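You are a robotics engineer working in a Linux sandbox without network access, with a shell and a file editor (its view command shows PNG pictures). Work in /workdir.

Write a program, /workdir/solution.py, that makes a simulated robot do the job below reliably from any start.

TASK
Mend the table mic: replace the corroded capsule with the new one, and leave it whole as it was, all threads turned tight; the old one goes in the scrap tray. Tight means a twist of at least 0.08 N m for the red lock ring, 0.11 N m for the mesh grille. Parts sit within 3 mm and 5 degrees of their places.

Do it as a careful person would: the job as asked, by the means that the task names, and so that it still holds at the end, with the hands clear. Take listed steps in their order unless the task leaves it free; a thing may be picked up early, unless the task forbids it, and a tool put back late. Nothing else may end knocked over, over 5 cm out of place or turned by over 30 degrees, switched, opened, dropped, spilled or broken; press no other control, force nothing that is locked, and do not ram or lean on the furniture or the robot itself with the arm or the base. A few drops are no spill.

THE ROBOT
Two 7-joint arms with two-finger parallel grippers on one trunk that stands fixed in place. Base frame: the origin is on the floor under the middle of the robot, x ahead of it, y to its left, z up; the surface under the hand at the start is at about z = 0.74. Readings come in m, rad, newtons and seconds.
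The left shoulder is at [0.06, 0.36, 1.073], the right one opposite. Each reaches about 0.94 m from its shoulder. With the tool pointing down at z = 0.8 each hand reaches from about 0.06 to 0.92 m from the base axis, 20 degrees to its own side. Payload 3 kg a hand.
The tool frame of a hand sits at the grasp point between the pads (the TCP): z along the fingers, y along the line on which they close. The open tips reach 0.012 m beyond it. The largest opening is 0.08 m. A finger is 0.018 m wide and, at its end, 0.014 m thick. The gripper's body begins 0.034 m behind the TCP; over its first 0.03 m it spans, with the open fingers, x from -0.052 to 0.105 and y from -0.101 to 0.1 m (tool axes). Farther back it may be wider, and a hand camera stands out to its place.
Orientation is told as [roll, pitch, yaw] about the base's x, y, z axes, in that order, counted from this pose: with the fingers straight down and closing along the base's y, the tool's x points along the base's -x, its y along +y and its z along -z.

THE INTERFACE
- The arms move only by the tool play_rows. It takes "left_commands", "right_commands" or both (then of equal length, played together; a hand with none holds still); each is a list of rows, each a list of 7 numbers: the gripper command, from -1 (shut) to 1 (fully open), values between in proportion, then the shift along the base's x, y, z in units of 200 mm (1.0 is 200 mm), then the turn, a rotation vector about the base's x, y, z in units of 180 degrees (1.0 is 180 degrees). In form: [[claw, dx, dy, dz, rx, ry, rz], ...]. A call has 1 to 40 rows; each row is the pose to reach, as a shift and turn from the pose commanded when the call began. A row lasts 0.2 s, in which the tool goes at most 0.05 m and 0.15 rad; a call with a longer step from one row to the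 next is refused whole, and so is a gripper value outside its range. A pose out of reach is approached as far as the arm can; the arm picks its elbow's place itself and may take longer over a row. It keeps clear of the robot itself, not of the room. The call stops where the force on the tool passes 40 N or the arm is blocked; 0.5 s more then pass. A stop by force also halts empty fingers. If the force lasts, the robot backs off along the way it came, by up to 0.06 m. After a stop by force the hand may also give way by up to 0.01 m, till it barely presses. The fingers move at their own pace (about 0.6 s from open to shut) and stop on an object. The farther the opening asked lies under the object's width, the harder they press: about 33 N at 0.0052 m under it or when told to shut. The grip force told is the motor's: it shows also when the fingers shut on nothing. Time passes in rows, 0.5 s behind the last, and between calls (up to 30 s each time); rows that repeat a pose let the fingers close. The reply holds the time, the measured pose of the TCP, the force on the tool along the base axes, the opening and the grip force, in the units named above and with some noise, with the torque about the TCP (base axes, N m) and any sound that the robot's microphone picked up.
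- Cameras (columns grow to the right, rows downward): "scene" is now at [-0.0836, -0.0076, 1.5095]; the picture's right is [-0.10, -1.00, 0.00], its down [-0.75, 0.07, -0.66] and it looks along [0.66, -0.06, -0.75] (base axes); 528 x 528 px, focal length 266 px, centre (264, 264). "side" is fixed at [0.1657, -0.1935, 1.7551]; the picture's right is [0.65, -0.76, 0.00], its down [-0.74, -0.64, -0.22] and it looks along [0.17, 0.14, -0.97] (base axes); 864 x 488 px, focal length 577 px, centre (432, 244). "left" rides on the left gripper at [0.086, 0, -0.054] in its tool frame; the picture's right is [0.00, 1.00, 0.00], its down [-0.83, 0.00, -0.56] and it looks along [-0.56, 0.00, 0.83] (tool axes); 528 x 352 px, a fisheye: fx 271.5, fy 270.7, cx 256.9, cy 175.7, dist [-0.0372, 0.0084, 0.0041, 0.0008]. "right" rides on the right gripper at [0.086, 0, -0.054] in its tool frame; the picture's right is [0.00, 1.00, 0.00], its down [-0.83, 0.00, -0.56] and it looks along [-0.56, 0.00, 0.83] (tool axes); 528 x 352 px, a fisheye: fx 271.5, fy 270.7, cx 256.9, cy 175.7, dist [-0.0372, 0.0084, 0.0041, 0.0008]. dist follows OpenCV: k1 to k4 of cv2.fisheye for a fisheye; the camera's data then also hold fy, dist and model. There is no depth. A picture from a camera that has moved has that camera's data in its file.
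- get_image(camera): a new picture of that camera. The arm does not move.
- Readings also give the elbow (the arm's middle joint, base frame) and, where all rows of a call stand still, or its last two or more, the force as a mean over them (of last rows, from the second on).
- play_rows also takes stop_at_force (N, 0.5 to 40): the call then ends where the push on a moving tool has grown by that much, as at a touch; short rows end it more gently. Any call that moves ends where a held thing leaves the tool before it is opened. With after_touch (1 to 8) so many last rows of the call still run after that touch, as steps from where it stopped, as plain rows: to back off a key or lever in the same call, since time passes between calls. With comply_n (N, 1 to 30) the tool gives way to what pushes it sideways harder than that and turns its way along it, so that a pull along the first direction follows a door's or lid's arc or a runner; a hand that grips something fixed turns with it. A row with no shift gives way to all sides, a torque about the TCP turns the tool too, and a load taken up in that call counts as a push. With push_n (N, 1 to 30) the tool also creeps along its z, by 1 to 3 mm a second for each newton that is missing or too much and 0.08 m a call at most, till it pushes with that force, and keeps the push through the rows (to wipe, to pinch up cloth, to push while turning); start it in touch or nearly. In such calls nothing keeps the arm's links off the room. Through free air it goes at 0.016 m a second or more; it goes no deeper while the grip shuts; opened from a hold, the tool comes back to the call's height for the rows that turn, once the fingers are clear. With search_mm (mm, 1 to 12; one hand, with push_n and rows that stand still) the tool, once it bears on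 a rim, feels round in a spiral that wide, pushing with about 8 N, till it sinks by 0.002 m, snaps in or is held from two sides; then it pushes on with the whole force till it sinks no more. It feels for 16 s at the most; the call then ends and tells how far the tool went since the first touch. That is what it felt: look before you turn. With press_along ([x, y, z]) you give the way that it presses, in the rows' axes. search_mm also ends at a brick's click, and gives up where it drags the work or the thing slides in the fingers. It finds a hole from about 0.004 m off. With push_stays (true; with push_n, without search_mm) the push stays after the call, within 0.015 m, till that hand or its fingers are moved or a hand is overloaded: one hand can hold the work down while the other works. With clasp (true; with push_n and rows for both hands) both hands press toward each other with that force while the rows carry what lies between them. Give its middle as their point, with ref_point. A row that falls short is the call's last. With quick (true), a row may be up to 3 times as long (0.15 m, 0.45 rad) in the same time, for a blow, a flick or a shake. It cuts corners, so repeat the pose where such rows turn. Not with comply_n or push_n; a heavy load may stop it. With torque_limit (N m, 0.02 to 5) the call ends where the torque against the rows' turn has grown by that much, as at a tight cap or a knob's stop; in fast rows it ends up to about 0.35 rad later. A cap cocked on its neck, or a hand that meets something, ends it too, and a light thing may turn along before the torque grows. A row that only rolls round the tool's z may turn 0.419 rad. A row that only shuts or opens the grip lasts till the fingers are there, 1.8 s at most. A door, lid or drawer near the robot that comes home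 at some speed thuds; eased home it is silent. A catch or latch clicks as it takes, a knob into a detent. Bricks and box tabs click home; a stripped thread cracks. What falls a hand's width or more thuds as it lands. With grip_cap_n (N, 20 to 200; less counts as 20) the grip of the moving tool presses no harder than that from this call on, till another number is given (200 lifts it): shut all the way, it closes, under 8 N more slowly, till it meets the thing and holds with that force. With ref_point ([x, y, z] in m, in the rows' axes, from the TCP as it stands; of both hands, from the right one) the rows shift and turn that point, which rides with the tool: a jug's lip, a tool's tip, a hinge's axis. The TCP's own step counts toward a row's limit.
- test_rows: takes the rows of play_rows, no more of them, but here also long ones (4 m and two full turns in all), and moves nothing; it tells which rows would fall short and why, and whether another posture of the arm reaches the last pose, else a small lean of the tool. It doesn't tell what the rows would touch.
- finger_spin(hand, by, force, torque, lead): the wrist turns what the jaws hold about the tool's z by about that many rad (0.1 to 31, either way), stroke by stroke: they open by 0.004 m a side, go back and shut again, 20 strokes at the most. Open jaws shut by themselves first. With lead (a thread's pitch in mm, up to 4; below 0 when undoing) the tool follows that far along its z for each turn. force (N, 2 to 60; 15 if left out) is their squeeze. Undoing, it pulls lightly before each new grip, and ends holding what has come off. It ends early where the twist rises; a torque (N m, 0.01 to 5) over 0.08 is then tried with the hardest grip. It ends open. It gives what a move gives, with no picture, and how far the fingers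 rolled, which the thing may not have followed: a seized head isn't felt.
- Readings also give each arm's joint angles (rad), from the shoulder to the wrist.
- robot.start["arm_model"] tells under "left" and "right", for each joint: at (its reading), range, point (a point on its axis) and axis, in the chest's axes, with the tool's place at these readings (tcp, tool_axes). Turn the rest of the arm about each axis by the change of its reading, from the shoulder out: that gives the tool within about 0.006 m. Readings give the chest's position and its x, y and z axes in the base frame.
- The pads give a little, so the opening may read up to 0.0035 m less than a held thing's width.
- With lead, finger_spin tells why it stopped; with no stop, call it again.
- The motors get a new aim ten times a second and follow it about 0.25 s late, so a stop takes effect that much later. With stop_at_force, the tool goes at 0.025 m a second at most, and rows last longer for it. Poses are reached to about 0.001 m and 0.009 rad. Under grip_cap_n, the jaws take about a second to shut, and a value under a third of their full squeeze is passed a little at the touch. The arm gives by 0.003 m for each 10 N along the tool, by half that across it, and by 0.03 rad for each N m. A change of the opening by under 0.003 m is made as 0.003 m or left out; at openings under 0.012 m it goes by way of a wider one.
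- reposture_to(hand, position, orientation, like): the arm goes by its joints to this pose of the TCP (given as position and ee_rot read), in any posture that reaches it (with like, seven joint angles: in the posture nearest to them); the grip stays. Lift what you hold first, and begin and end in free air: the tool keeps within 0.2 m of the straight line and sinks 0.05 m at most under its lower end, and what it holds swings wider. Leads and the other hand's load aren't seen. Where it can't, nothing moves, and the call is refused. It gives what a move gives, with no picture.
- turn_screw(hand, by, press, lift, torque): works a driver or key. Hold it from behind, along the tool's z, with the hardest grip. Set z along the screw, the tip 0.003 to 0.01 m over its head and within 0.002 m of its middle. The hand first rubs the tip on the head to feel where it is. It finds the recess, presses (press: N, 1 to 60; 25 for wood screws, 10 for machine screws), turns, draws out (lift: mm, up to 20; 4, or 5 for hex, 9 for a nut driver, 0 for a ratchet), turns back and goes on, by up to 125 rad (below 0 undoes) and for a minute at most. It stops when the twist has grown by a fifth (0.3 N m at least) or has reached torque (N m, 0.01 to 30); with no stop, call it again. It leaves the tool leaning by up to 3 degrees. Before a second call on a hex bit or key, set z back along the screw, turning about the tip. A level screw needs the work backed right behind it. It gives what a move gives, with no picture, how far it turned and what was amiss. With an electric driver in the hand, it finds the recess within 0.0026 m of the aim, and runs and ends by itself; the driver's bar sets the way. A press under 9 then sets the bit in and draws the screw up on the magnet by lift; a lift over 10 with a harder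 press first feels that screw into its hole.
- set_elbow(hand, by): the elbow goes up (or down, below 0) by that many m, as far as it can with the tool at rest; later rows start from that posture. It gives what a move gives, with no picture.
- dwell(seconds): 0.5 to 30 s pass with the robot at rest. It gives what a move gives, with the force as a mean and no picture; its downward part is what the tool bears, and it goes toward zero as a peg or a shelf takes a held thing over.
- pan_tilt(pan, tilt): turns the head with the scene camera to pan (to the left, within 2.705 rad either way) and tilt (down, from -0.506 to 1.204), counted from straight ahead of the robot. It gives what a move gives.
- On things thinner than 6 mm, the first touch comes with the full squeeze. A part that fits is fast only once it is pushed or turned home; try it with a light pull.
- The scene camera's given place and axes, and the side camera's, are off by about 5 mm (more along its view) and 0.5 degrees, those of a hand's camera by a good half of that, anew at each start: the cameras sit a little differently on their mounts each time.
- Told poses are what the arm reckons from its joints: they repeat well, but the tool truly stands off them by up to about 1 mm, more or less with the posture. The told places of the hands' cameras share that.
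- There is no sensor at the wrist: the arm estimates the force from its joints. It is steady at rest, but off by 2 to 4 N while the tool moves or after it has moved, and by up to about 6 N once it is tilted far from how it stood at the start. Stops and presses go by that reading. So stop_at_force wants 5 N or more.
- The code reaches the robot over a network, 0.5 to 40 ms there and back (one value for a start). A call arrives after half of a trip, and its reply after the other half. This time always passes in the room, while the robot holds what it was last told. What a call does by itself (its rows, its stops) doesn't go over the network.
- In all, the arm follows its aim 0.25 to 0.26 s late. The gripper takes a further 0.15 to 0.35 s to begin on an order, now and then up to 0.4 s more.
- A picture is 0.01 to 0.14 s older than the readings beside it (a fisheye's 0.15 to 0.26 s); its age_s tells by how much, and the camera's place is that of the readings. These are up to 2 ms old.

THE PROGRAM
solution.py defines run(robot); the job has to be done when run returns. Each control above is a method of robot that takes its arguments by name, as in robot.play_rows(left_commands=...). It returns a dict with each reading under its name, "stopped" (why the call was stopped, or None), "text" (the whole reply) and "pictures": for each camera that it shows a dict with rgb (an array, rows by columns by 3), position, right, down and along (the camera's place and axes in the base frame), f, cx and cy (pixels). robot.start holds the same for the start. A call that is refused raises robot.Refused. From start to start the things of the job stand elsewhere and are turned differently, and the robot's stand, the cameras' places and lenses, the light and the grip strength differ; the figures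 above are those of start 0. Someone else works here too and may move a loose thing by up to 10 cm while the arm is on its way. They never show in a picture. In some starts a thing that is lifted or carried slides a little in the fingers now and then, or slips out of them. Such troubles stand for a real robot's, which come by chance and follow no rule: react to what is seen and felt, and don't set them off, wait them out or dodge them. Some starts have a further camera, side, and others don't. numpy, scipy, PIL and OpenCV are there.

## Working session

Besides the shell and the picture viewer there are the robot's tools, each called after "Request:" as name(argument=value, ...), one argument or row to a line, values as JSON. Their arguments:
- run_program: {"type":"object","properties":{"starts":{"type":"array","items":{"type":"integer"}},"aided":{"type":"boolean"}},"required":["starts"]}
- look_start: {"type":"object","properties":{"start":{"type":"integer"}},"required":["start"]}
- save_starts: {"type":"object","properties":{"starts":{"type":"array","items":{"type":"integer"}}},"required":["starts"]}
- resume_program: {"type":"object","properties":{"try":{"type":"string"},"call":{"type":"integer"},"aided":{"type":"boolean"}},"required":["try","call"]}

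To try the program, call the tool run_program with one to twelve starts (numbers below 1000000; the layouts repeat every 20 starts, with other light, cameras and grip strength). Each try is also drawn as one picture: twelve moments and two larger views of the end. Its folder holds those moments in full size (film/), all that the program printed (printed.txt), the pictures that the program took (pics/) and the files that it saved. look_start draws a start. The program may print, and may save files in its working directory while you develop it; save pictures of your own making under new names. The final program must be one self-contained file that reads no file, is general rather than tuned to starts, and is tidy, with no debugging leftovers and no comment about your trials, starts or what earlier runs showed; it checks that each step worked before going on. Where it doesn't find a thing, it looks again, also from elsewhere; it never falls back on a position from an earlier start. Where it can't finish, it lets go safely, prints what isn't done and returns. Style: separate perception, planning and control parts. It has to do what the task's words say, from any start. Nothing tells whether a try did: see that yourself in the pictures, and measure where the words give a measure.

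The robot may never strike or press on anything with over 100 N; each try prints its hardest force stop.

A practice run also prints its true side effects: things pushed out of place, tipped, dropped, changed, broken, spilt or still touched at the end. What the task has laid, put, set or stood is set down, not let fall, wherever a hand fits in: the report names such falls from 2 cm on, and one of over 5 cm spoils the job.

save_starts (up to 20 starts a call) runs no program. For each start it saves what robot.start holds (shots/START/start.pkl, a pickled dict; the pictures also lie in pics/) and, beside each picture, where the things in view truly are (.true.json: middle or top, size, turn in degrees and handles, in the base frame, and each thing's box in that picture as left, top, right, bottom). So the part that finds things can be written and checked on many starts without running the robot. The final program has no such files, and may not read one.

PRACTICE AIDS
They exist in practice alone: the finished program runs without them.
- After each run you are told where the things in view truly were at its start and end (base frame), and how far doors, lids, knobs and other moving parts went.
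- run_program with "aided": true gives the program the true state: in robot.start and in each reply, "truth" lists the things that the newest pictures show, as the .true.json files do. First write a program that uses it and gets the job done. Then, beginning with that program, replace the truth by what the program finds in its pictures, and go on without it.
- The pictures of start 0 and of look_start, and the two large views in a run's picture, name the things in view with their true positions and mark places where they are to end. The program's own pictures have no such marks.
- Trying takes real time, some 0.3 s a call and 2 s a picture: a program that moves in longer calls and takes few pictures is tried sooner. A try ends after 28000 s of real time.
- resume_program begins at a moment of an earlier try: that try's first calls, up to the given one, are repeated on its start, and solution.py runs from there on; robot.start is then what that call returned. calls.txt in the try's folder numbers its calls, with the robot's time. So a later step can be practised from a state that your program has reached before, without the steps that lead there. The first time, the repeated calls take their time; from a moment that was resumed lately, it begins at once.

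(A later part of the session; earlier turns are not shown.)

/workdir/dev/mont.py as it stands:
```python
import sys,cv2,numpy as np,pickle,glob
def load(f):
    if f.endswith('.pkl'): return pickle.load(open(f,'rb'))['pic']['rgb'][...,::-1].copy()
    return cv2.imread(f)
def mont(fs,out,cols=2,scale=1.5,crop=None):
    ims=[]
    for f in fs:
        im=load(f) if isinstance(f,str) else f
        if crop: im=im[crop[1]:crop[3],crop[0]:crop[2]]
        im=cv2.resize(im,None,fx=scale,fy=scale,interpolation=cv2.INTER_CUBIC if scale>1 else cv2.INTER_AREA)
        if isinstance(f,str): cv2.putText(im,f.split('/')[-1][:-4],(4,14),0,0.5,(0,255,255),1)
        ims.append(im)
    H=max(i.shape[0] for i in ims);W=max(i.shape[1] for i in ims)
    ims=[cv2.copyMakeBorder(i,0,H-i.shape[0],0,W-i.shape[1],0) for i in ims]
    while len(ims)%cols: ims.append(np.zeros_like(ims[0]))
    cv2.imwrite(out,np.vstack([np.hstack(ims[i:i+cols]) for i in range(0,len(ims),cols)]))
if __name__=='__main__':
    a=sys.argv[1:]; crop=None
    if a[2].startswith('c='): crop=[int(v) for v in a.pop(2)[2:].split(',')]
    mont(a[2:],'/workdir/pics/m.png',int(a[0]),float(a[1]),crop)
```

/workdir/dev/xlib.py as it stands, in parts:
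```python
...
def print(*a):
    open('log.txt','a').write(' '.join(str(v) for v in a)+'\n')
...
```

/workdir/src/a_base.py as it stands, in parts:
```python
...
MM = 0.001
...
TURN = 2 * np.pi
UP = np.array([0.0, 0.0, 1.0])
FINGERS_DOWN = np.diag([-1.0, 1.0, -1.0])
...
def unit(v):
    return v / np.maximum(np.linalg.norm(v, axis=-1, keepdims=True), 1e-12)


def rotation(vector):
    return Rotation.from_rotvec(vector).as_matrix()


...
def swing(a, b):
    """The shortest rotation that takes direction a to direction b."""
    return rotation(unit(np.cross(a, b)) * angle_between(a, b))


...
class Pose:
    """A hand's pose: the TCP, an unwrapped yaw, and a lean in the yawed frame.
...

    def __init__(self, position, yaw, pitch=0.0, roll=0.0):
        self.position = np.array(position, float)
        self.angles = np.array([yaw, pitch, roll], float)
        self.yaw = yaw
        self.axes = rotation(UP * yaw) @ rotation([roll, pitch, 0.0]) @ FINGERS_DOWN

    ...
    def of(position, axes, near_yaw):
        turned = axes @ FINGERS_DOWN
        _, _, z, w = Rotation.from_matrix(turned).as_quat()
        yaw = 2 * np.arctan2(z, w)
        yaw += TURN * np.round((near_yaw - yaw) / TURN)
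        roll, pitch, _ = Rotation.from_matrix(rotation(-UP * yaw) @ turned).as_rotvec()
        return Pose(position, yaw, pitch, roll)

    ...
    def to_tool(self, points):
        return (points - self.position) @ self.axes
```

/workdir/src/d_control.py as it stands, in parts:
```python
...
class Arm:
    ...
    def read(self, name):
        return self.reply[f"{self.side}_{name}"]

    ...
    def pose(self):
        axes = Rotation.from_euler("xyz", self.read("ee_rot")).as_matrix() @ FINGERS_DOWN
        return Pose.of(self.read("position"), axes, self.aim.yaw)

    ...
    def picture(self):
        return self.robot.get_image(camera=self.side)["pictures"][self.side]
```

View /workdir/pics/m.png

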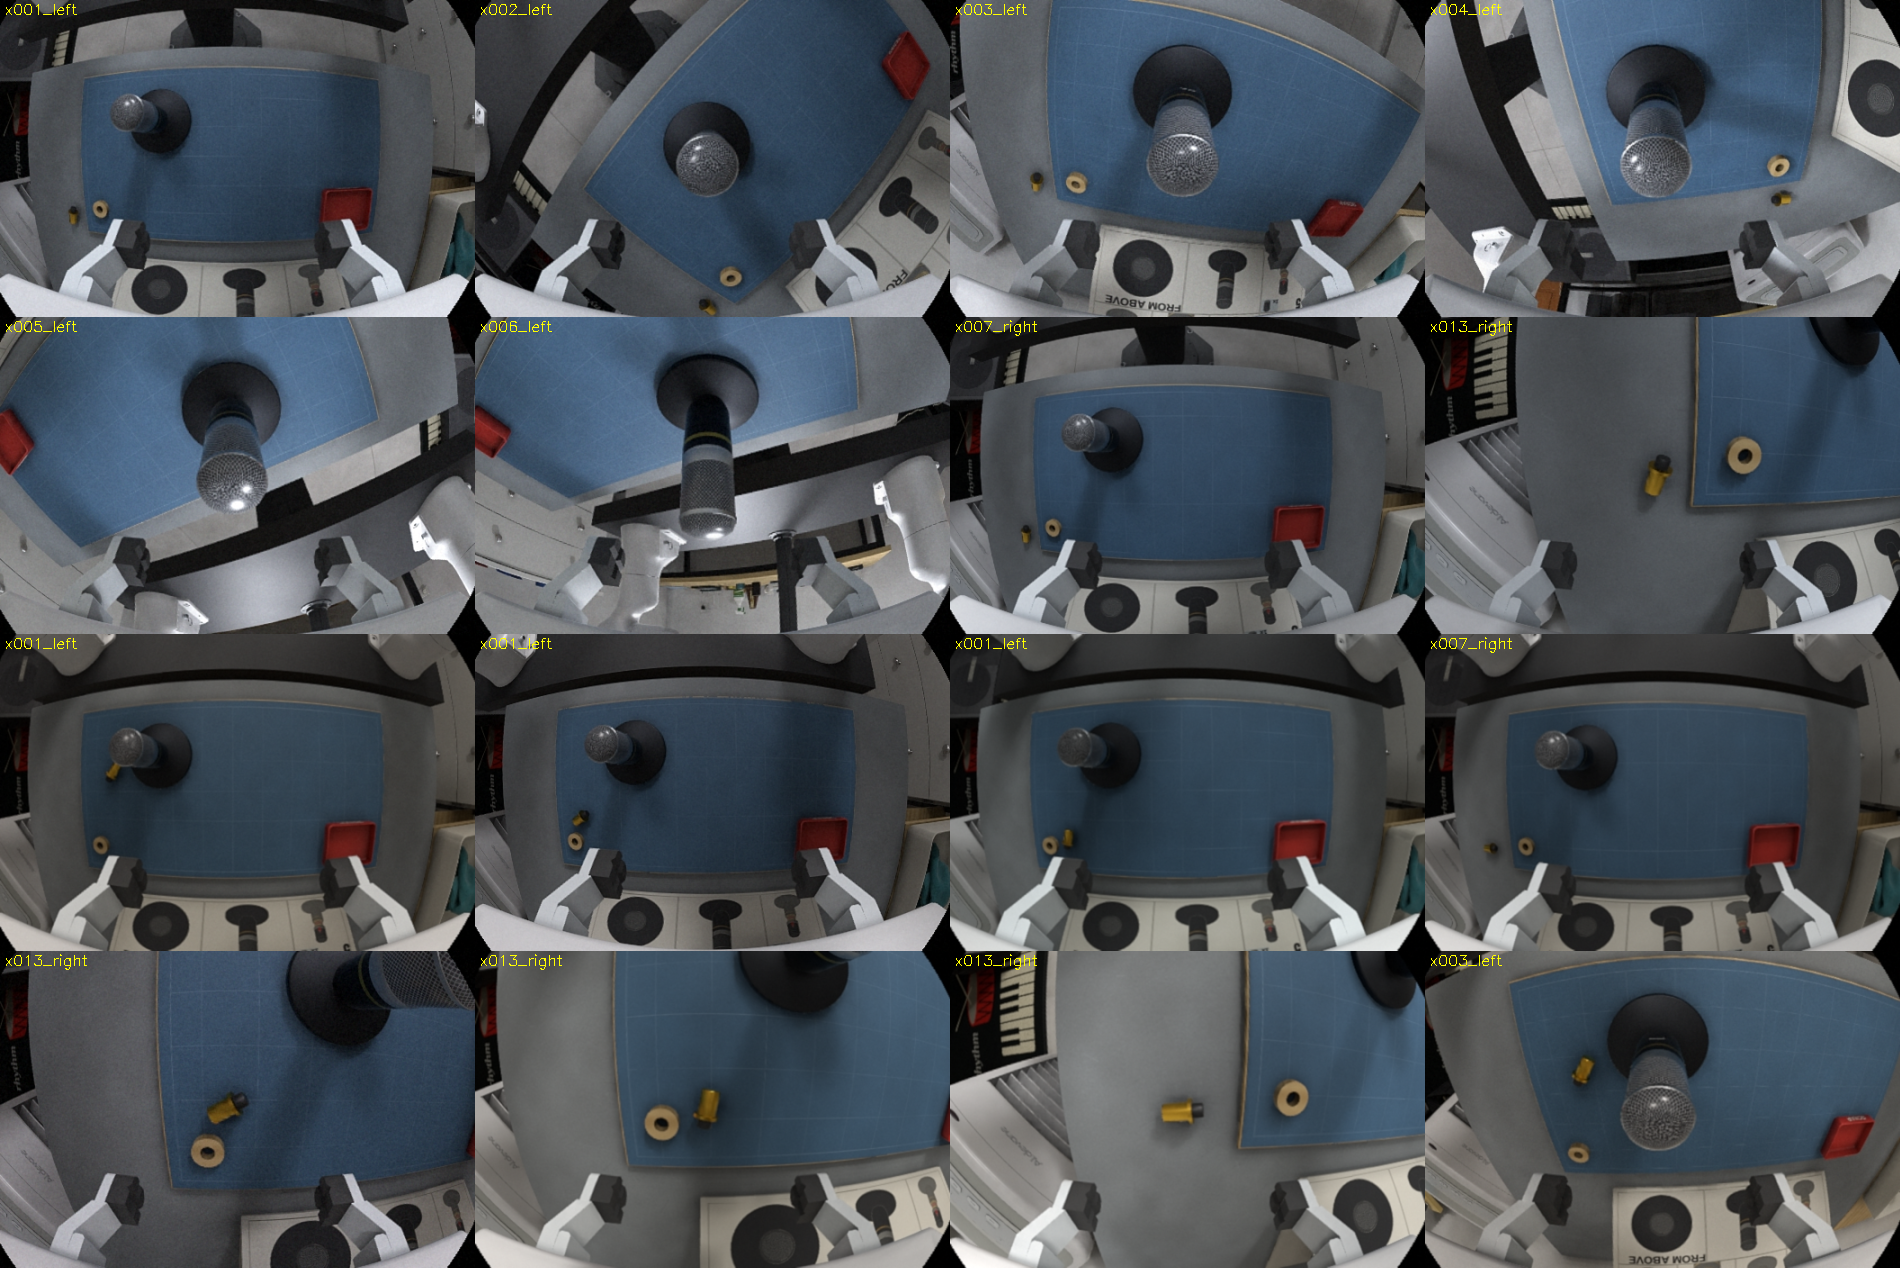

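```bash
cd /workdir/src && cat > b_shapes.py <<'EOF'
# ======================================================================================
# The things and the hand
# ======================================================================================

class Shape:
    """A solid of revolution.

    Its section runs from the axis out along the bottom, up, and back to the axis. Each
    corner is (radius, height, whether it shows as an edge, colour from there on), in mm.
    """

    CELL = 0.1 * MM

    def __init__(self, *corners):
        self.section = np.array([c[:2] for c in corners]) * MM
        self.creases = [c[2] for c in corners]
        self.colours = [c[3] for c in corners]
        self.radius, self.height = self.section.max(0)
        run = np.diff(self.section, axis=0)
        self.lengths = np.linalg.norm(run, axis=1)
        self.normals = unit(run[:, ::-1] * [1, -1])
        cells = np.round(self.section / self.CELL).astype(np.int32) + [0, 1]
        self.filled = cv2.fillPoly(np.zeros(cells.max(0)[::-1] + 2, np.uint8), [cells], 1) > 0

    def holds(self, radius, height):
        row = np.clip(np.round(height / self.CELL).astype(int) + 1, 0, self.filled.shape[0] - 1)
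        return self.filled[row, np.minimum(np.round(radius / self.CELL).astype(int), self.filled.shape[1] - 1)]


def capsule_shape(colour):
    return Shape((0, 0, 0, "dark"), (6.1, 0, 1, "dark"), (6.1, 9.3, 0, colour), (11.3, 9.3, 1, colour),
                 (11.3, 12.5, 1, colour), (8.3, 12.5, 0, colour), (8.3, 35, 1, None), (0, 35, 0, None))


SHAPES = {
    "mic": Shape((0, 0, 0, None), (55, 0, 1, "dark"), (55, 7.5, 1, "dark"), (18, 13, 0, None), (21.1, 35, 0, None),
                 (22, 71.6, 0, None), (21.9, 84.8, 0, None), (18.4, 84.8, 0, "gold"), (18.4, 93.8, 1, "gold"),
                 (11.5, 93.8, 0, "gold"), (11.5, 103.4, 1, "gold"), (7.3, 103.4, 1, None), (7.3, 93, 0, None),
                 (0, 93, 0, None)),
    "grille": Shape((0, 50, 0, None), (19, 50, 0, None), (19, 0, 0, None), (22, 0, 1, None), (22, 13, 0, None),
                    (21.2, 13.1, 0, "grey"), (21.2, 55, 0, "grey"), (21.5, 57, 0, "grey"), (19, 61.5, 0, "grey"),
                    (14, 65.3, 0, "grey"), (7, 67.4, 0, "grey"), (0, 68, 0, None)),
    "foam": Shape((0, 21, 0, None), (9, 21, 0, None), (9, 0, 1, "gold"), (16.5, 0, 1, "gold"), (16.5, 25.6, 0, "gold"),
                  (13.1, 30.2, 0, "gold"), (0, 30.2, 0, None)),
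    "ring": Shape((8.7, 10, 0, None), (12, 10, 0, None), (12, 0, 1, "red"), (16.3, 0, 1, "red"), (16.3, 13.3, 1, "red"),
                  (8.7, 13.3, 1, None), (8.7, 10, 0, None)),
    "new capsule": capsule_shape("gold"),
    "old capsule": capsule_shape("olive"),
    "nest": Shape((7, 0, 0, None), (16.5, 0, 1, "wood"), (16.5, 10, 1, "wood"), (7, 10, 1, None), (7, 0, 0, None)),
}


class Body:
    """A thing in its place: the middle of its bottom and the direction of its axis."""

    def __init__(self, name, base, axis=UP):
        self.name, self.shape = name, SHAPES[name]
        self.base, self.axis = np.array(base, float), unit(np.array(axis, float))

    @property
    def middle(self):
        return self.point(self.shape.height / 2)

    def point(self, height):
        return self.base + self.axis * height

    def moved(self, shift, turn=(0, 0, 0)):
        axis = rotation(turn) @ self.axis
        return Body(self.name, self.middle + shift - axis * self.shape.height / 2, axis)

    def polar(self, points):
        offset = points - self.base
        height = offset @ self.axis
        return np.sqrt(np.maximum((offset * offset).sum(-1) - height ** 2, 0)), height

    def hides(self, points, eye):
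        """Which of the points lie behind this body, seen from the eye."""
        rays = unit(eye - points)
        span = np.hypot(self.shape.radius, self.shape.height / 2)
        nearest = ((self.middle - points) * rays).sum(1)
        hidden = np.linalg.norm(points + rays * nearest[:, None] - self.middle, axis=1) < span
        hidden &= nearest > -span
        steps = np.maximum(nearest[hidden] - span, 1.5 * MM)[:, None] + np.arange(0, 2 * span, 1.2 * MM)
        march = points[hidden, None] + rays[hidden, None] * steps[..., None]
        hidden[hidden] = self.shape.holds(*self.polar(march)).any(1)
        return hidden

    def _frame(self, eye):
        offset = eye - self.base
        front = unit(offset - self.axis * (offset @ self.axis) + 1e-9 * np.array([1.0, 2.0, 3.0]))
        return front, np.cross(self.axis, front), offset @ front, offset @ self.axis

    def outline(self, eye, spacing):
        """Points and tangents on the creases and the silhouette, seen from the eye."""
        shape, (front, side, eye_out, eye_up) = self.shape, self._frame(eye)
        points, tangents = [], []

        def facing(segment, angle):
            (r, h), (nr, nh) = shape.section[segment], shape.normals[segment]
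            return nr * (eye_out * np.cos(angle) - r) + nh * (eye_up - h) > 0

        for i, ((r, h), (nr, nh)) in enumerate(zip(shape.section, shape.normals)):
            if i and r:
                angle = np.linspace(0, TURN, int(max(12, TURN * r / spacing)), endpoint=False)
                before, after = facing(i - 1, angle), facing(i, angle)
                angle = angle[before | after if shape.creases[i] else before != after][:, None]
                points.append(self.point(h) + r * (np.cos(angle) * front + np.sin(angle) * side))
                tangents.append(np.cos(angle) * side - np.sin(angle) * front)
            cosine = (r - nh * (eye_up - h) / nr) / eye_out if nr > 0.1 else 2
            count = int(shape.lengths[i] / spacing + 0.5)
            if abs(cosine) < 1 and count:
                run = shape.section[i + 1] - shape.section[i]
                along = shape.section[i] + run * (np.arange(count)[:, None] + 0.5) / count
                for sine in np.sqrt(1 - cosine ** 2) * np.array([1, -1]):
                    frame = np.array([cosine * front + sine * side, self.axis])
                    points.append(self.base + along @ frame)
                    tangents.append(np.tile(unit(run @ frame), (count, 1)))
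        return np.vstack(points), np.vstack(tangents)

    def skin(self, eye, spacing):
        """Points on the coloured faces that are turned to the eye, and their colours."""
        shape, (front, side, _, _) = self.shape, self._frame(eye)
        points, colours = [], []
        for i, colour in enumerate(shape.colours[:-1]):
            count = int(shape.lengths[i] / spacing + 0.7) if colour else 0
            for share in (np.arange(count) + 0.5) / max(count, 1):
                r, h = shape.section[i] + share * (shape.section[i + 1] - shape.section[i])
                angle = np.linspace(0, TURN, int(TURN * r / spacing) + 1, endpoint=False)[:, None]
                out = np.cos(angle) * front + np.sin(angle) * side
                ring = self.point(h) + r * out
                normal = shape.normals[i, 0] * out + shape.normals[i, 1] * self.axis
                points.append(ring[(unit(eye - ring) * normal).sum(1) > 0.3])
                colours += [colour] * len(points[-1])
        return np.vstack(points), np.array(colours)


class Hand:
    """A gripper in its place, as boxes in the tool frame."""

    CAMERA = np.array([86.0, 0.0, -54.0]) * MM
    GAZE = unit(np.array([-0.56, 0.0, 0.83]))
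    TIP = 12 * MM

    def __init__(self, pose, opening):
        self.pose, self.opening = pose, opening

    def fingers(self):
        half = self.opening / 2 / MM
        boxes = [[(-9, half, -12), (9, half + 14, 12)], [(-9, half + 4, -36), (9, half + 26, -8)]]
        return np.array(boxes + [np.sort(np.array(box) * [1, -1, 1], axis=0) for box in boxes]) * MM

    def hides(self, points, eye):
        """Which of the points lie behind the fingers or the palm, seen from the eye."""
        start, end = self.pose.to_tool(points), self.pose.to_tool(eye)
        run = end - start + 1e-12
        hidden = np.zeros(len(points), bool)
        palm = np.array([(-38, -104, -130), (40, 104, -33)]) * MM
        for low, high in [*self.fingers(), palm]:
            a, b = (low - 1.5 * MM - start) / run, (high + 1.5 * MM - start) / run
            enter, leave = np.minimum(a, b).max(1), np.maximum(a, b).min(1)
            hidden |= (enter < leave) & (leave > 0) & (enter < 1)
        return hidden


EOF
cat > c_percept.py <<'EOF'
# ======================================================================================
# Perception
# ======================================================================================

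def ramp(x, low, high):
    return np.clip((x - low) / (high - low), 0, 1)


def sample(image, pixels):
    """Bilinear look-up of an image at an array of pixels."""
    grid = pixels.reshape(-1, pixels.shape[-2], 2).astype(np.float32)
    values = cv2.remap(image, grid, None, cv2.INTER_LINEAR, borderMode=cv2.BORDER_REPLICATE)
    return values.reshape(pixels.shape[:-1] + image.shape[2:])


class Photo:
    """What is read from a picture's pixels alone: how well they match each colour, and edges."""

    def __init__(self, rgb):
        rgb = rgb.astype(np.float32)
        height, width = rgb.shape[:2]
        self.size = np.array([width, height])
        rgb *= 90 / max(np.median(rgb[height // 8:-height // 3, width // 5:-width // 5]), 10)
        white = np.median(rgb[-height // 25:, width // 4:-width // 4], axis=(0, 1)) + 10
        rgb *= np.clip(white.mean() / white, 0.8, 1.25)
        self.image = cv2.GaussianBlur(rgb, (0, 0), 0.7)
        soft = cv2.GaussianBlur(rgb, (0, 0), 1.1)
        dx, dy = cv2.Sobel(soft, -1, 1, 0) / 8, cv2.Sobel(soft, -1, 0, 1) / 8
        self.tensor = np.dstack([(dx * dx).sum(2), (dx * dy).sum(2), (dy * dy).sum(2)])
        r, g, b = np.moveaxis(soft, 2, 0)
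        warm, red, light = (r - b) / (r + b + 12), (r - g) / (r + g + 12), (r + g + b) / 3
        plain = ramp(warm, -0.19, -0.11) * ramp(warm, 0.2, 0.1)
        yellow = ramp(red, 0.3, 0.2)
        self.colours = {
            "blue": ramp(warm, -0.09, -0.17),
            "gold": ramp(warm, 0.22, 0.42) * yellow * ramp(light, 25, 40),
            "wood": ramp(warm, 0.05, 0.15) * ramp(warm, 0.5, 0.38) * yellow * ramp(light, 55, 80),
            "olive": ramp(warm, -0.02, 0.08) * yellow * ramp(light, 110, 75),
            "red": ramp(red, 0.08, 0.2) * ramp(g - b, 0.5 * (r - g), 0.3 * (r - g) - 1e-3),
            "dark": ramp(warm, -0.22, -0.12) * ramp(warm, 0.3, 0.18) * ramp(light, 100, 65),
            "grey": plain * ramp(light, 35, 55),
        }

    def edge_strength(self, pixels, normals):
        """0 to 1: how clearly an edge runs across the normal at each pixel."""
        xx, xy, yy = np.moveaxis(sample(self.tensor, pixels), -1, 0)
        across = np.maximum(xx * normals[..., 0] ** 2 + 2 * xy * normals[..., 0] * normals[..., 1]
                            + yy * normals[..., 1] ** 2, 0)
        return np.sqrt(across) / (np.sqrt(across) + 6) * (across / (xx + yy + 1e-3)) ** 2

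    def nearest_edges(self, pixels, normals, reach):
        """For each pixel, the offset along its normal of the best edge within reach, and a weight."""
        step = 0.25
        offsets = np.arange(-reach - 1, reach + 1.01, step)
        line = pixels[:, None] + normals[:, None] * offsets[:, None]
        along = (normals[:, ::-1] * [-1, 1])[:, None]
        profile = sum(sample(self.image, line + k * along) for k in (-1.3, 0, 1.3)) / 3
        slope = np.linalg.norm(profile[:, 4:] - profile[:, :-4], axis=2)
        offsets, inner = offsets[3:-3], slope[:, 1:-1]
        merit = inner * (inner >= slope[:, 2:]) * (inner >= slope[:, :-2]) * np.exp(-0.5 * (offsets / reach) ** 2)
        rows, best = np.arange(len(pixels)), merit.argmax(1)
        level_ = 0.75 * inner[rows, best][:, None]
        crest = np.maximum(inner - level_, 0) * (np.abs(offsets - offsets[best][:, None]) <= 1)
        found = (crest * offsets).sum(1) / (crest.sum(1) + 1e-9)
        return found, ramp(inner[rows, best], 2, 12) * (merit[rows, best] > 0)


class View:
    """A picture with its camera's place, and the hands that may stand in the way."""

    def __init__(self, picture, hands=(), error=np.zeros(6), photo=None):
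        self.picture, self.hands, self.error = picture, hands, error
        self.photo = photo or Photo(picture["rgb"])
        told = Rotation.from_matrix(np.array([picture[k] for k in ("right", "down", "along")]).T).as_matrix()
        self.eye = picture["position"] + told @ error[:3]
        self.axes = told @ rotation(error[3:])
        self.focal = np.array([picture["f"], picture.get("fy", picture["f"])])
        self.centre = np.array([picture["cx"], picture["cy"]])

    def corrected(self, by):
        return View(self.picture, self.hands, self.error + by, self.photo)

    def _image_radius(self, angle):
        if self.picture.get("model") != "fisheye":
            return np.tan(np.minimum(angle, 1.5))
        return angle * np.polyval([*self.picture["dist"][::-1], 1], angle ** 2)

    def project(self, points):
        local = (points - self.eye) @ self.axes
        off_axis = np.hypot(local[..., 0], local[..., 1]) + 1e-12
        scale = self._image_radius(np.arctan2(off_axis, local[..., 2])) / off_axis
        return self.centre + self.focal * local[..., :2] * scale[..., None]

    def on_plane(self, pixels, z):
        """Where the rays of pixels meet the level plane at height z."""
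        flat = (pixels - self.centre) / self.focal
        angles = np.linspace(0, 1.45, 400)
        angle = np.interp(np.linalg.norm(flat, axis=-1, keepdims=True), self._image_radius(angles), angles)
        rays = np.concatenate([unit(flat) * np.sin(angle), np.cos(angle)], -1) @ self.axes.T
        return self.eye + rays * (z - self.eye[2]) / np.minimum(rays[..., 2:], -1e-3)

    def pixel_size(self, point):
        return np.linalg.norm(point - self.eye) / self.focal[0]

    def shows(self, points, bodies=()):
        pixels = self.project(points)
        seen = ((pixels > 4) & (pixels < self.photo.size - 5)).all(-1)
        for blocker in (*self.hands, *bodies):
            seen[seen] = ~blocker.hides(points[seen], self.eye)
        return seen

    def outline(self, body, bodies, spacing=3.0):
        """The visible outline of a body: its points, and its normals in the picture."""
        points, tangents = body.outline(self.eye, spacing * self.pixel_size(body.middle))
        seen = self.shows(points, bodies)
        points, tangents = points[seen], tangents[seen]
        along = unit(self.project(points + 1e-5 * tangents) - self.project(points))
        return points, along[:, ::-1] * [1, -1]

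    def likeness(self, bodies, shifts, others=()):
        """How well the bodies, moved together by each of the shifts, explain edges and colours."""
        edges, colours = [], []
        for body in bodies:
            points, normals = self.outline(body, [*bodies, *others], 4.0)
            if len(points):
                edges.append(self.photo.edge_strength(self.project(points + shifts[:, None]), normals))
            points, names = body.skin(self.eye, max(5 * self.pixel_size(body.middle), body.shape.radius / 5))
            seen = self.shows(points, [*bodies, *others])
            for name in set(names[seen]):
                pixels = self.project(points[seen & (names == name)] + shifts[:, None])
                colours.append(sample(self.photo.colours[name], pixels))
        if not colours or sum(e.shape[1] for e in edges) < 12:
            return np.zeros(len(shifts))
        return np.hstack(edges).mean(1) * (0.25 + 0.75 * np.hstack(colours).mean(1))


def fit(scene, sigma, reaches=(3, 2, 1.5, 1.5)):
    """Adjusts parameters, 0 +- sigma at first, till the outlines of a scene lie on its pictures' edges.

    scene(x) lists (view, bodies). Returns x and the share of the outlines that found an edge.
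    """
    sigma = np.asarray(sigma, float)
    x = np.zeros(len(sigma))
    for reach in reaches:
        marks, weights = [], []
        for i, (view, bodies) in enumerate(scene(x)):
            for j, body in enumerate(bodies):
                points, normals = view.outline(body, bodies)
                if len(points):
                    pixels = view.project(points)
                    offsets, weight = view.photo.nearest_edges(pixels, normals, reach)
                    marks.append((i, j, body.axis, points - body.base, normals, (pixels * normals).sum(1) + offsets))
                    weights.append(weight)
        if not marks:
            return x, 0.0

        def misfit(x):
            moved, gaps = scene(x), []
            for i, j, axis, points, normals, edge in marks:
                view, body = moved[i][0], moved[i][1][j]
                pixels = view.project(body.base + points @ swing(axis, body.axis).T)
                gaps.append((pixels * normals).sum(1) - edge)
            return np.concatenate(gaps)

        gaps, weights = misfit(x), np.concatenate(weights)
        slopes = np.stack([(misfit(x + d) - gaps) / 1e-6 for d in 1e-6 * np.eye(len(x))], 1)
        change = np.zeros(len(x))
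        for _ in range(6):
            trust = weights / (1 + ((gaps + slopes @ change) / (0.35 * reach)) ** 2) ** 2
            change = -np.linalg.solve(slopes.T @ (slopes * trust[:, None]) + np.diag(sigma ** -2),
                                      slopes.T @ (trust * gaps) + x / sigma ** 2)
        x = x + change
    return x, np.mean((weights > 0.2) & (np.abs(gaps + slopes @ change) < 0.8))


EOF
cat > ../dev/dl.py <<'EOF'
import sys,glob,pickle,os,json
src=''.join(open('/workdir/src/'+f).read() for f in sorted(os.listdir('/workdir/src')) if f[1]=='_' and f[0]<'y' and f.endswith('.py'))
exec(compile(src,'sol','exec'))
from mont import mont
np.set_printoptions(suppress=True,precision=2,linewidth=200)
def hand_of(rep,side):
    ax=Rotation.from_euler('xyz',rep[side+'_ee_rot']).as_matrix()@FINGERS_DOWN
    return Hand(Pose.of(rep[side+'_position'],ax,0),rep[side+'_width'])
def V(f,e=np.zeros(6)):
    f=sorted(glob.glob('/workdir/runs/'+f+'*.pkl'))[0]; d=pickle.load(open(f,'rb'))
    v=View(d['pic'],[hand_of(d['reply'],s) for s in ('left','right')] if 'scene' not in f else [],e); v.truth=d['truth']; v.file=f; v.reply=d['reply']; return v
def T(v,name):
    for t in v.truth or []:
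        if name in t['name'] and 'centre' in t: return np.array(t['centre'])
def overlay(v,bodies,size=400,focus=None,pad=8):
    P=[v.outline(b,bodies) for b in bodies]; uv=v.project(np.vstack([p[0] for p in P])); n=np.vstack([p[1] for p in P])
    f=uv if focus is None else v.project(focus.outline(v.eye,0.002)[0])
    if not len(uv): return np.zeros((size,size,3),np.uint8)
    off,w=v.photo.nearest_edges(uv,n,1.5); c=(f.max(0)+f.min(0))/2; R=(f.max(0)-f.min(0)).max()/2+pad; k=size/2/R
    M=np.array([[k,0,size/2-k*c[0]],[0,k,size/2-k*c[1]]]); im=v.picture['rgb'][...,::-1]/255.; im=im/np.percentile(im,99)
    im=cv2.warpAffine((255*np.clip(im,0,1)**0.7).astype(np.uint8),M,(size,size),flags=cv2.INTER_CUBIC)
    for p,o,ww in zip(uv,off,w): cv2.circle(im,tuple(np.round((p-c)*k+size/2).astype(int)),1,(0,255,0) if ww>0.2 and abs(o)<0.8 else (0,0,255),-1)
    return im
def show(ims,cols=4): mont(ims,'/workdir/pics/m.png',cols,1)
EOF
cd ../dev; cat > t1.py <<'EOF'
from dl import *
import time
ims=[]
def grid(r,s): a=np.arange(-r,r+1e-9,s); return np.array([(x,y,0) for x in a for y in a])
for st in (100,101,103,107,114):
  for side,k0 in (('left',1),('right',7)):
    t0=time.time()
    vs=[V(f'014_start{st}/x{k0+i:03d}') for i in range(6)]
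    m=T(vs[0],'grille').copy(); m[2]=.749
    def asm(p): return [Body('mic',p),Body('grille',p+UP*0.085)]
    # per view coarse
    offs=[]
    for v in vs:
        S=grid(0.012,0.0015); l=v.likeness(asm(m),S); d=S[l.argmax()]
        x,q=fit(lambda x:[(v,asm(m+d+x))],[0.004]*3,(4,3,2,2,1.5)); offs.append(m+d+x)
    A=np.vstack([np.hstack([np.eye(3),-v.axes]) for v in vs]); s=np.linalg.lstsq(A,np.concatenate(offs),rcond=None)[0]
    e0=np.r_[s[3:],0,0,0]; m0=s[:3]
    def scene(x): return [(v.corrected(e0+x[:6]+np.r_[x[9+3*i:12+3*i],0,0,0]),asm(m0+x[6:9])) for i,v in enumerate(vs)]
    x,q=fit(scene,[.003]*3+[.006]*3+[.003]*3+[.0004]*6+[.00015]*9+[.0004]*3,(3,2,2,1.5,1.5))
    print(st,side,(e0+x[:6])*1000,'m err',(m0+x[6:9]-m)*1000,'q %.2f'%q,'pv',np.abs(x[9:]).reshape(6,3).max(1)*1000,'%.1fs'%(time.time()-t0))
    np.save(f'cal_{st}_{side}.npy',np.r_[e0+x[:6],m0+x[6:9]])
    if (st,side) in ((101,'left'),(107,'right')): ims+=[overlay(*scene(x)[i],size=480) for i in (0,1,3,5)]
show(ims)
EOF
python3 t1.py
```

```text
100 left [ 0.41  0.68  2.74 -0.65 -4.82 -3.32] m err [0.93 0.93 0.31] q 0.80 pv [0.23 0.1  0.08 0.07 0.08 0.17] 0.9s
100 right [-1.07  1.41 -3.37 -3.71  0.6   2.42] m err [ 0.27 -1.04  0.15] q 0.79 pv [0.14 0.23 0.02 0.05 0.03 0.26] 0.9s
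101 left [-0.08  0.12 -3.38 -2.13  1.36 -2.3 ] m err [-1.5  -0.06  0.19] q 0.82 pv [0.44 0.3  0.05 0.07 0.04 0.32] 0.8s
101 right [-1.38 -1.61 -3.88 -3.7   0.9   1.73] m err [-0.25  1.23  0.06] q 0.80 pv [0.27 0.15 0.06 0.05 0.06 0.22] 0.9s
103 left [-1.21  2.77 -2.89 -5.87  2.89 -2.54] m err [0.17 1.66 0.62] q 0.84 pv [0.26 0.05 0.07 0.06 0.02 0.43] 0.9s
103 right [ 2.1  -0.29  2.45 -1.38 -2.15  2.72] m err [ 0.8  -0.34 -0.6 ] q 0.81 pv [0.09 0.25 0.09 0.15 0.09 0.11] 0.9s
107 left [ 1.93  0.79  4.74 -0.27 -2.73  2.75] m err [ 0.73  0.65 -0.17] q 0.76 pv [0.15 0.18 0.05 0.02 0.04 0.3 ] 0.9s
107 right [-0.29 -1.44 -3.5   1.72 -1.3   2.18] m err [-0.14 -0.29 -0.45] q 0.79 pv [0.09 0.32 0.04 0.05 0.06 0.13] 0.9s
114 left [ 3.98  0.9  -1.04 -0.36 -0.28 -0.57] m err [ 0.07 -0.09  0.25] q 0.80 pv [0.17 0.26 0.06 0.05 0.03 0.32] 0.9s
114 right [-1.89 -2.67  1.17 -0.23  1.25  1.32] m err [-1.62  0.87 -0.13] q 0.76 pv [0.4  0.38 0.13 0.16 0.1  0.13] 0.9s
```

View /workdir/pics/m.png

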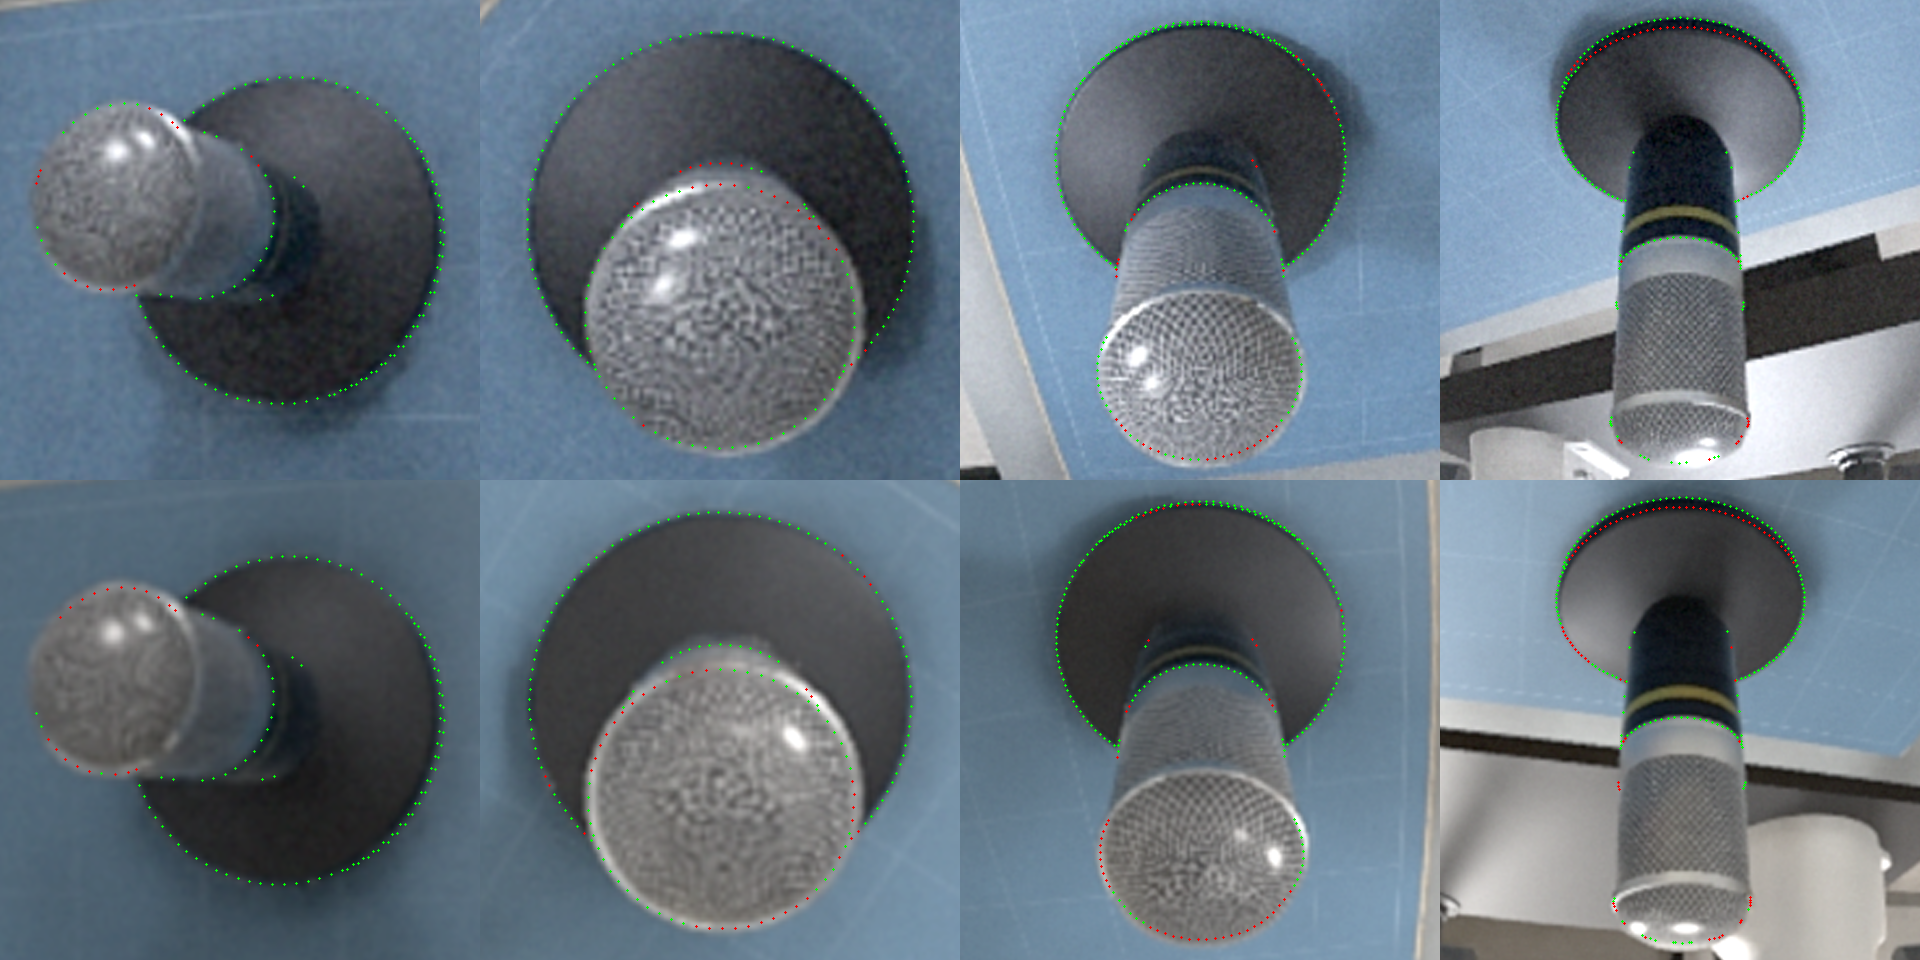

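```bash
cd /workdir/src; python3 - <<'EOF'
s=open('b_shapes.py').read()
s=s.replace("""        self.filled = cv2.fillPoly(np.zeros(cells.max(0)[::-1] + 2, np.uint8), [cells], 1) > 0
""","""        filled = cv2.fillPoly(np.zeros(cells.max(0)[::-1] + 2, np.uint8), [cells], 1)
        self.filled = cv2.erode(filled, np.ones((5, 5))) > 0
""")
s=s.replace("""(21.2, 13.1, 0, "grey"), (21.2, 55, 0, "grey"), (21.5, 57, 0, "grey"), (19, 61.5, 0, "grey"),
                    (14, 65.3, 0, "grey"), (7, 67.4, 0, "grey"), (0, 68, 0, None)),""","""(21.2, 13.1, 0, "grey"), (21.2, 56, 0, "grey"), (22.1, 56.5, 0, "grey"), (22.1, 58.5, 0, "grey"), (19, 61.8, 0, "grey"),
                    (14, 65.3, 0, "grey"), (7, 67.4, 0, "grey"), (0, 68, 0, None)),""")
open('b_shapes.py','w').write(s)
EOF
cd ../dev; cat >> dl.py <<'EOF'
def reshape(name,sec):
    sh=SHAPES[name]; SHAPES[name]=Shape(*[(r,z,c,k) for (r,z),c,k in zip(sec,sh.creases,sh.colours)])
def profile_fit(name,scenes,groups,reach=2,sig=0.6):
    """groups: list of (coord, [corner indices]) that move together; scenes: (view,bodies)"""
    sh=SHAPES[name]; J=[];r=[];W=[]
    for v,bodies in scenes:
        bodies=[Body(b.name,b.base,b.axis) for b in bodies]
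        for b in bodies:
            if b.name!=name: continue
            P,n=v.outline(b,bodies)
            if not len(P): continue
            uv=v.project(P); off,w=v.photo.nearest_edges(uv,n,reach); rz=np.stack(b.polar(P),1)
            A=sh.section[:-1]; D=np.diff(sh.section,axis=0); t=np.clip(((rz[:,None]-A)*D).sum(2)/((D*D).sum(1)+1e-15),0,1)
            i=np.linalg.norm(A+t[...,None]*D-rz[:,None],axis=2).argmin(1); t=t[np.arange(len(i)),i]
            out=unit(P-b.base-rz[:,1:]*b.axis); g=[((v.project(P+d*1e-5)-uv)*n).sum(1)/1e-2 for d in (out,b.axis)]
            J.append(np.stack([g[c]*(np.isin(i,ix)*(1-t)+np.isin(i+1,ix)*t) for c,ix in groups],1)); r.append(-off); W.append(w)
    J=np.vstack(J);r=np.concatenate(r);W=np.concatenate(W);d=np.zeros(len(groups))
    for it in range(8):
        w=W/(1+((r+J@d)/0.6)**2)**2; H=J.T@(J*w[:,None]); d=-np.linalg.solve(H/10+np.eye(len(d))/sig**2,J.T@(w*r)/10)
    sec=sh.section/MM
    for (c,ix),dd in zip(groups,d): sec[ix,c]+=dd
    reshape(name,sec); return sec
EOF
cat > t2.py <<'EOF'
from dl import *
def asm(p): return [Body('mic',p),Body('grille',p+UP*0.085)]
sets=[]
for st in (100,101,103,107,114):
  for side,k0 in (('left',1),('right',7)):
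    c=np.load(f'cal_{st}_{side}.npy'); sets.append([[V(f'014_start{st}/x{k0+i:03d}') for i in range(6)],c[:6],c[6:],None,f'cal_{st}_{side}.npy'])
for it in range(4):
    scenes=[]
    for S in sets:
        vs,e0,m0,_,fn=S
        def scene(x): return [(v.corrected(e0+x[:6]+np.r_[x[9+3*i:12+3*i],0,0,0]),asm(m0+x[6:9])) for i,v in enumerate(vs)]
        x,q=fit(scene,[.003]*3+[.006]*3+[.003]*3+[.0004]*6+[.00015]*9+[.0004]*3,(2,1.5,1.5)); scenes+=scene(x)
        if it==3:
            m=T(vs[0],'grille').copy(); m[2]=.749; print(fn,(e0+x[:6])*1000,'m err',(m0+x[6:9]-m)*1000,'q %.2f'%q,'pv',np.abs(x[9:]).reshape(6,3).max(1)*1000); np.save(fn,np.r_[e0+x[:6],m0+x[6:9]])
    a=profile_fit('mic',scenes,[(1,[2]),(0,[3]),(0,[4]),(0,[5]),(0,[6])])
    b=profile_fit('grille',scenes,[(0,[3,4]),(1,[2,3]),(0,[5,6]),(0,[7,8]),(1,[7]),(1,[8]),(1,[9]),(1,[10]),(1,[11,12])])
print(a.T,b.T,sep='\n')
show([overlay(v,[Body(b.name,b.base) for b in bs],size=480) for v,bs in [scenes[i] for i in (13,15,17,23,43,45,47,59)]])
EOF
python3 t2.py
```

```text
cal_100_left.npy [-0.75  0.38  2.88 -1.34 -0.44 -3.9 ] m err [1.14 0.98 0.14] q 0.85 pv [0.01 0.09 0.11 0.14 0.1  0.17]
cal_100_right.npy [-2.14  1.47 -3.52 -3.64  4.48  3.04] m err [ 0.3  -0.94  0.23] q 0.80 pv [0.08 0.12 0.05 0.09 0.05 0.19]
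cal_101_left.npy [-0.94  0.02 -3.48 -2.34  4.83 -3.47] m err [-1.34 -0.15  0.06] q 0.85 pv [0.32 0.58 0.05 0.12 0.09 0.37]
cal_101_right.npy [-0.39 -2.41 -4.   -6.42 -3.29  3.45] m err [-0.04  1.14 -0.3 ] q 0.82 pv [0.04 0.1  0.07 0.07 0.06 0.13]
cal_103_left.npy [-1.67  1.75 -2.84 -8.97  4.45 -2.04] m err [0.39 1.63 0.  ] q 0.85 pv [0.19 0.08 0.02 0.02 0.05 0.47]
cal_103_right.npy [ 1.35 -0.63  2.13 -2.88  0.15  4.8 ] m err [ 0.86 -0.37 -0.75] q 0.83 pv [0.11 0.16 0.15 0.17 0.11 0.15]
cal_107_left.npy [ 1.02  0.05  4.86 -2.59  0.08  4.87] m err [ 0.83  0.69 -0.53] q 0.81 pv [0.26 0.12 0.03 0.03 0.04 0.23]
cal_107_right.npy [-0.85 -0.65 -3.92  3.57  0.38  3.47] m err [-0.09 -0.35  0.02] q 0.81 pv [0.13 0.11 0.04 0.05 0.05 0.07]
cal_114_left.npy [ 3.03  0.02 -0.95 -3.2   2.82  1.12] m err [ 0.32 -0.11 -0.07] q 0.84 pv [0.15 0.2  0.03 0.02 0.06 0.4 ]
cal_114_right.npy [-2.08 -3.34  1.08 -2.47  1.57  2.95] m err [-1.51  0.8  -0.5 ] q 0.82 pv [0.47 0.44 0.19 0.22 0.22 0.19]
[[  0.    55.    55.    19.16  21.6   21.62  22.15  18.4   18.4   11.5   11.5    7.3    7.3    0.  ]
 [  0.     0.     7.39  13.    35.    71.6   84.8   84.8   93.8   93.8  103.4  103.4   93.    93.  ]]
[[ 0.   19.   19.   21.95 21.95 21.57 21.57 22.24 22.24 19.   14.    7.    0.  ]
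 [50.   50.   -0.35 -0.35 13.   13.1  56.   57.28 58.02 62.37 65.47 67.61 68.21]]
```

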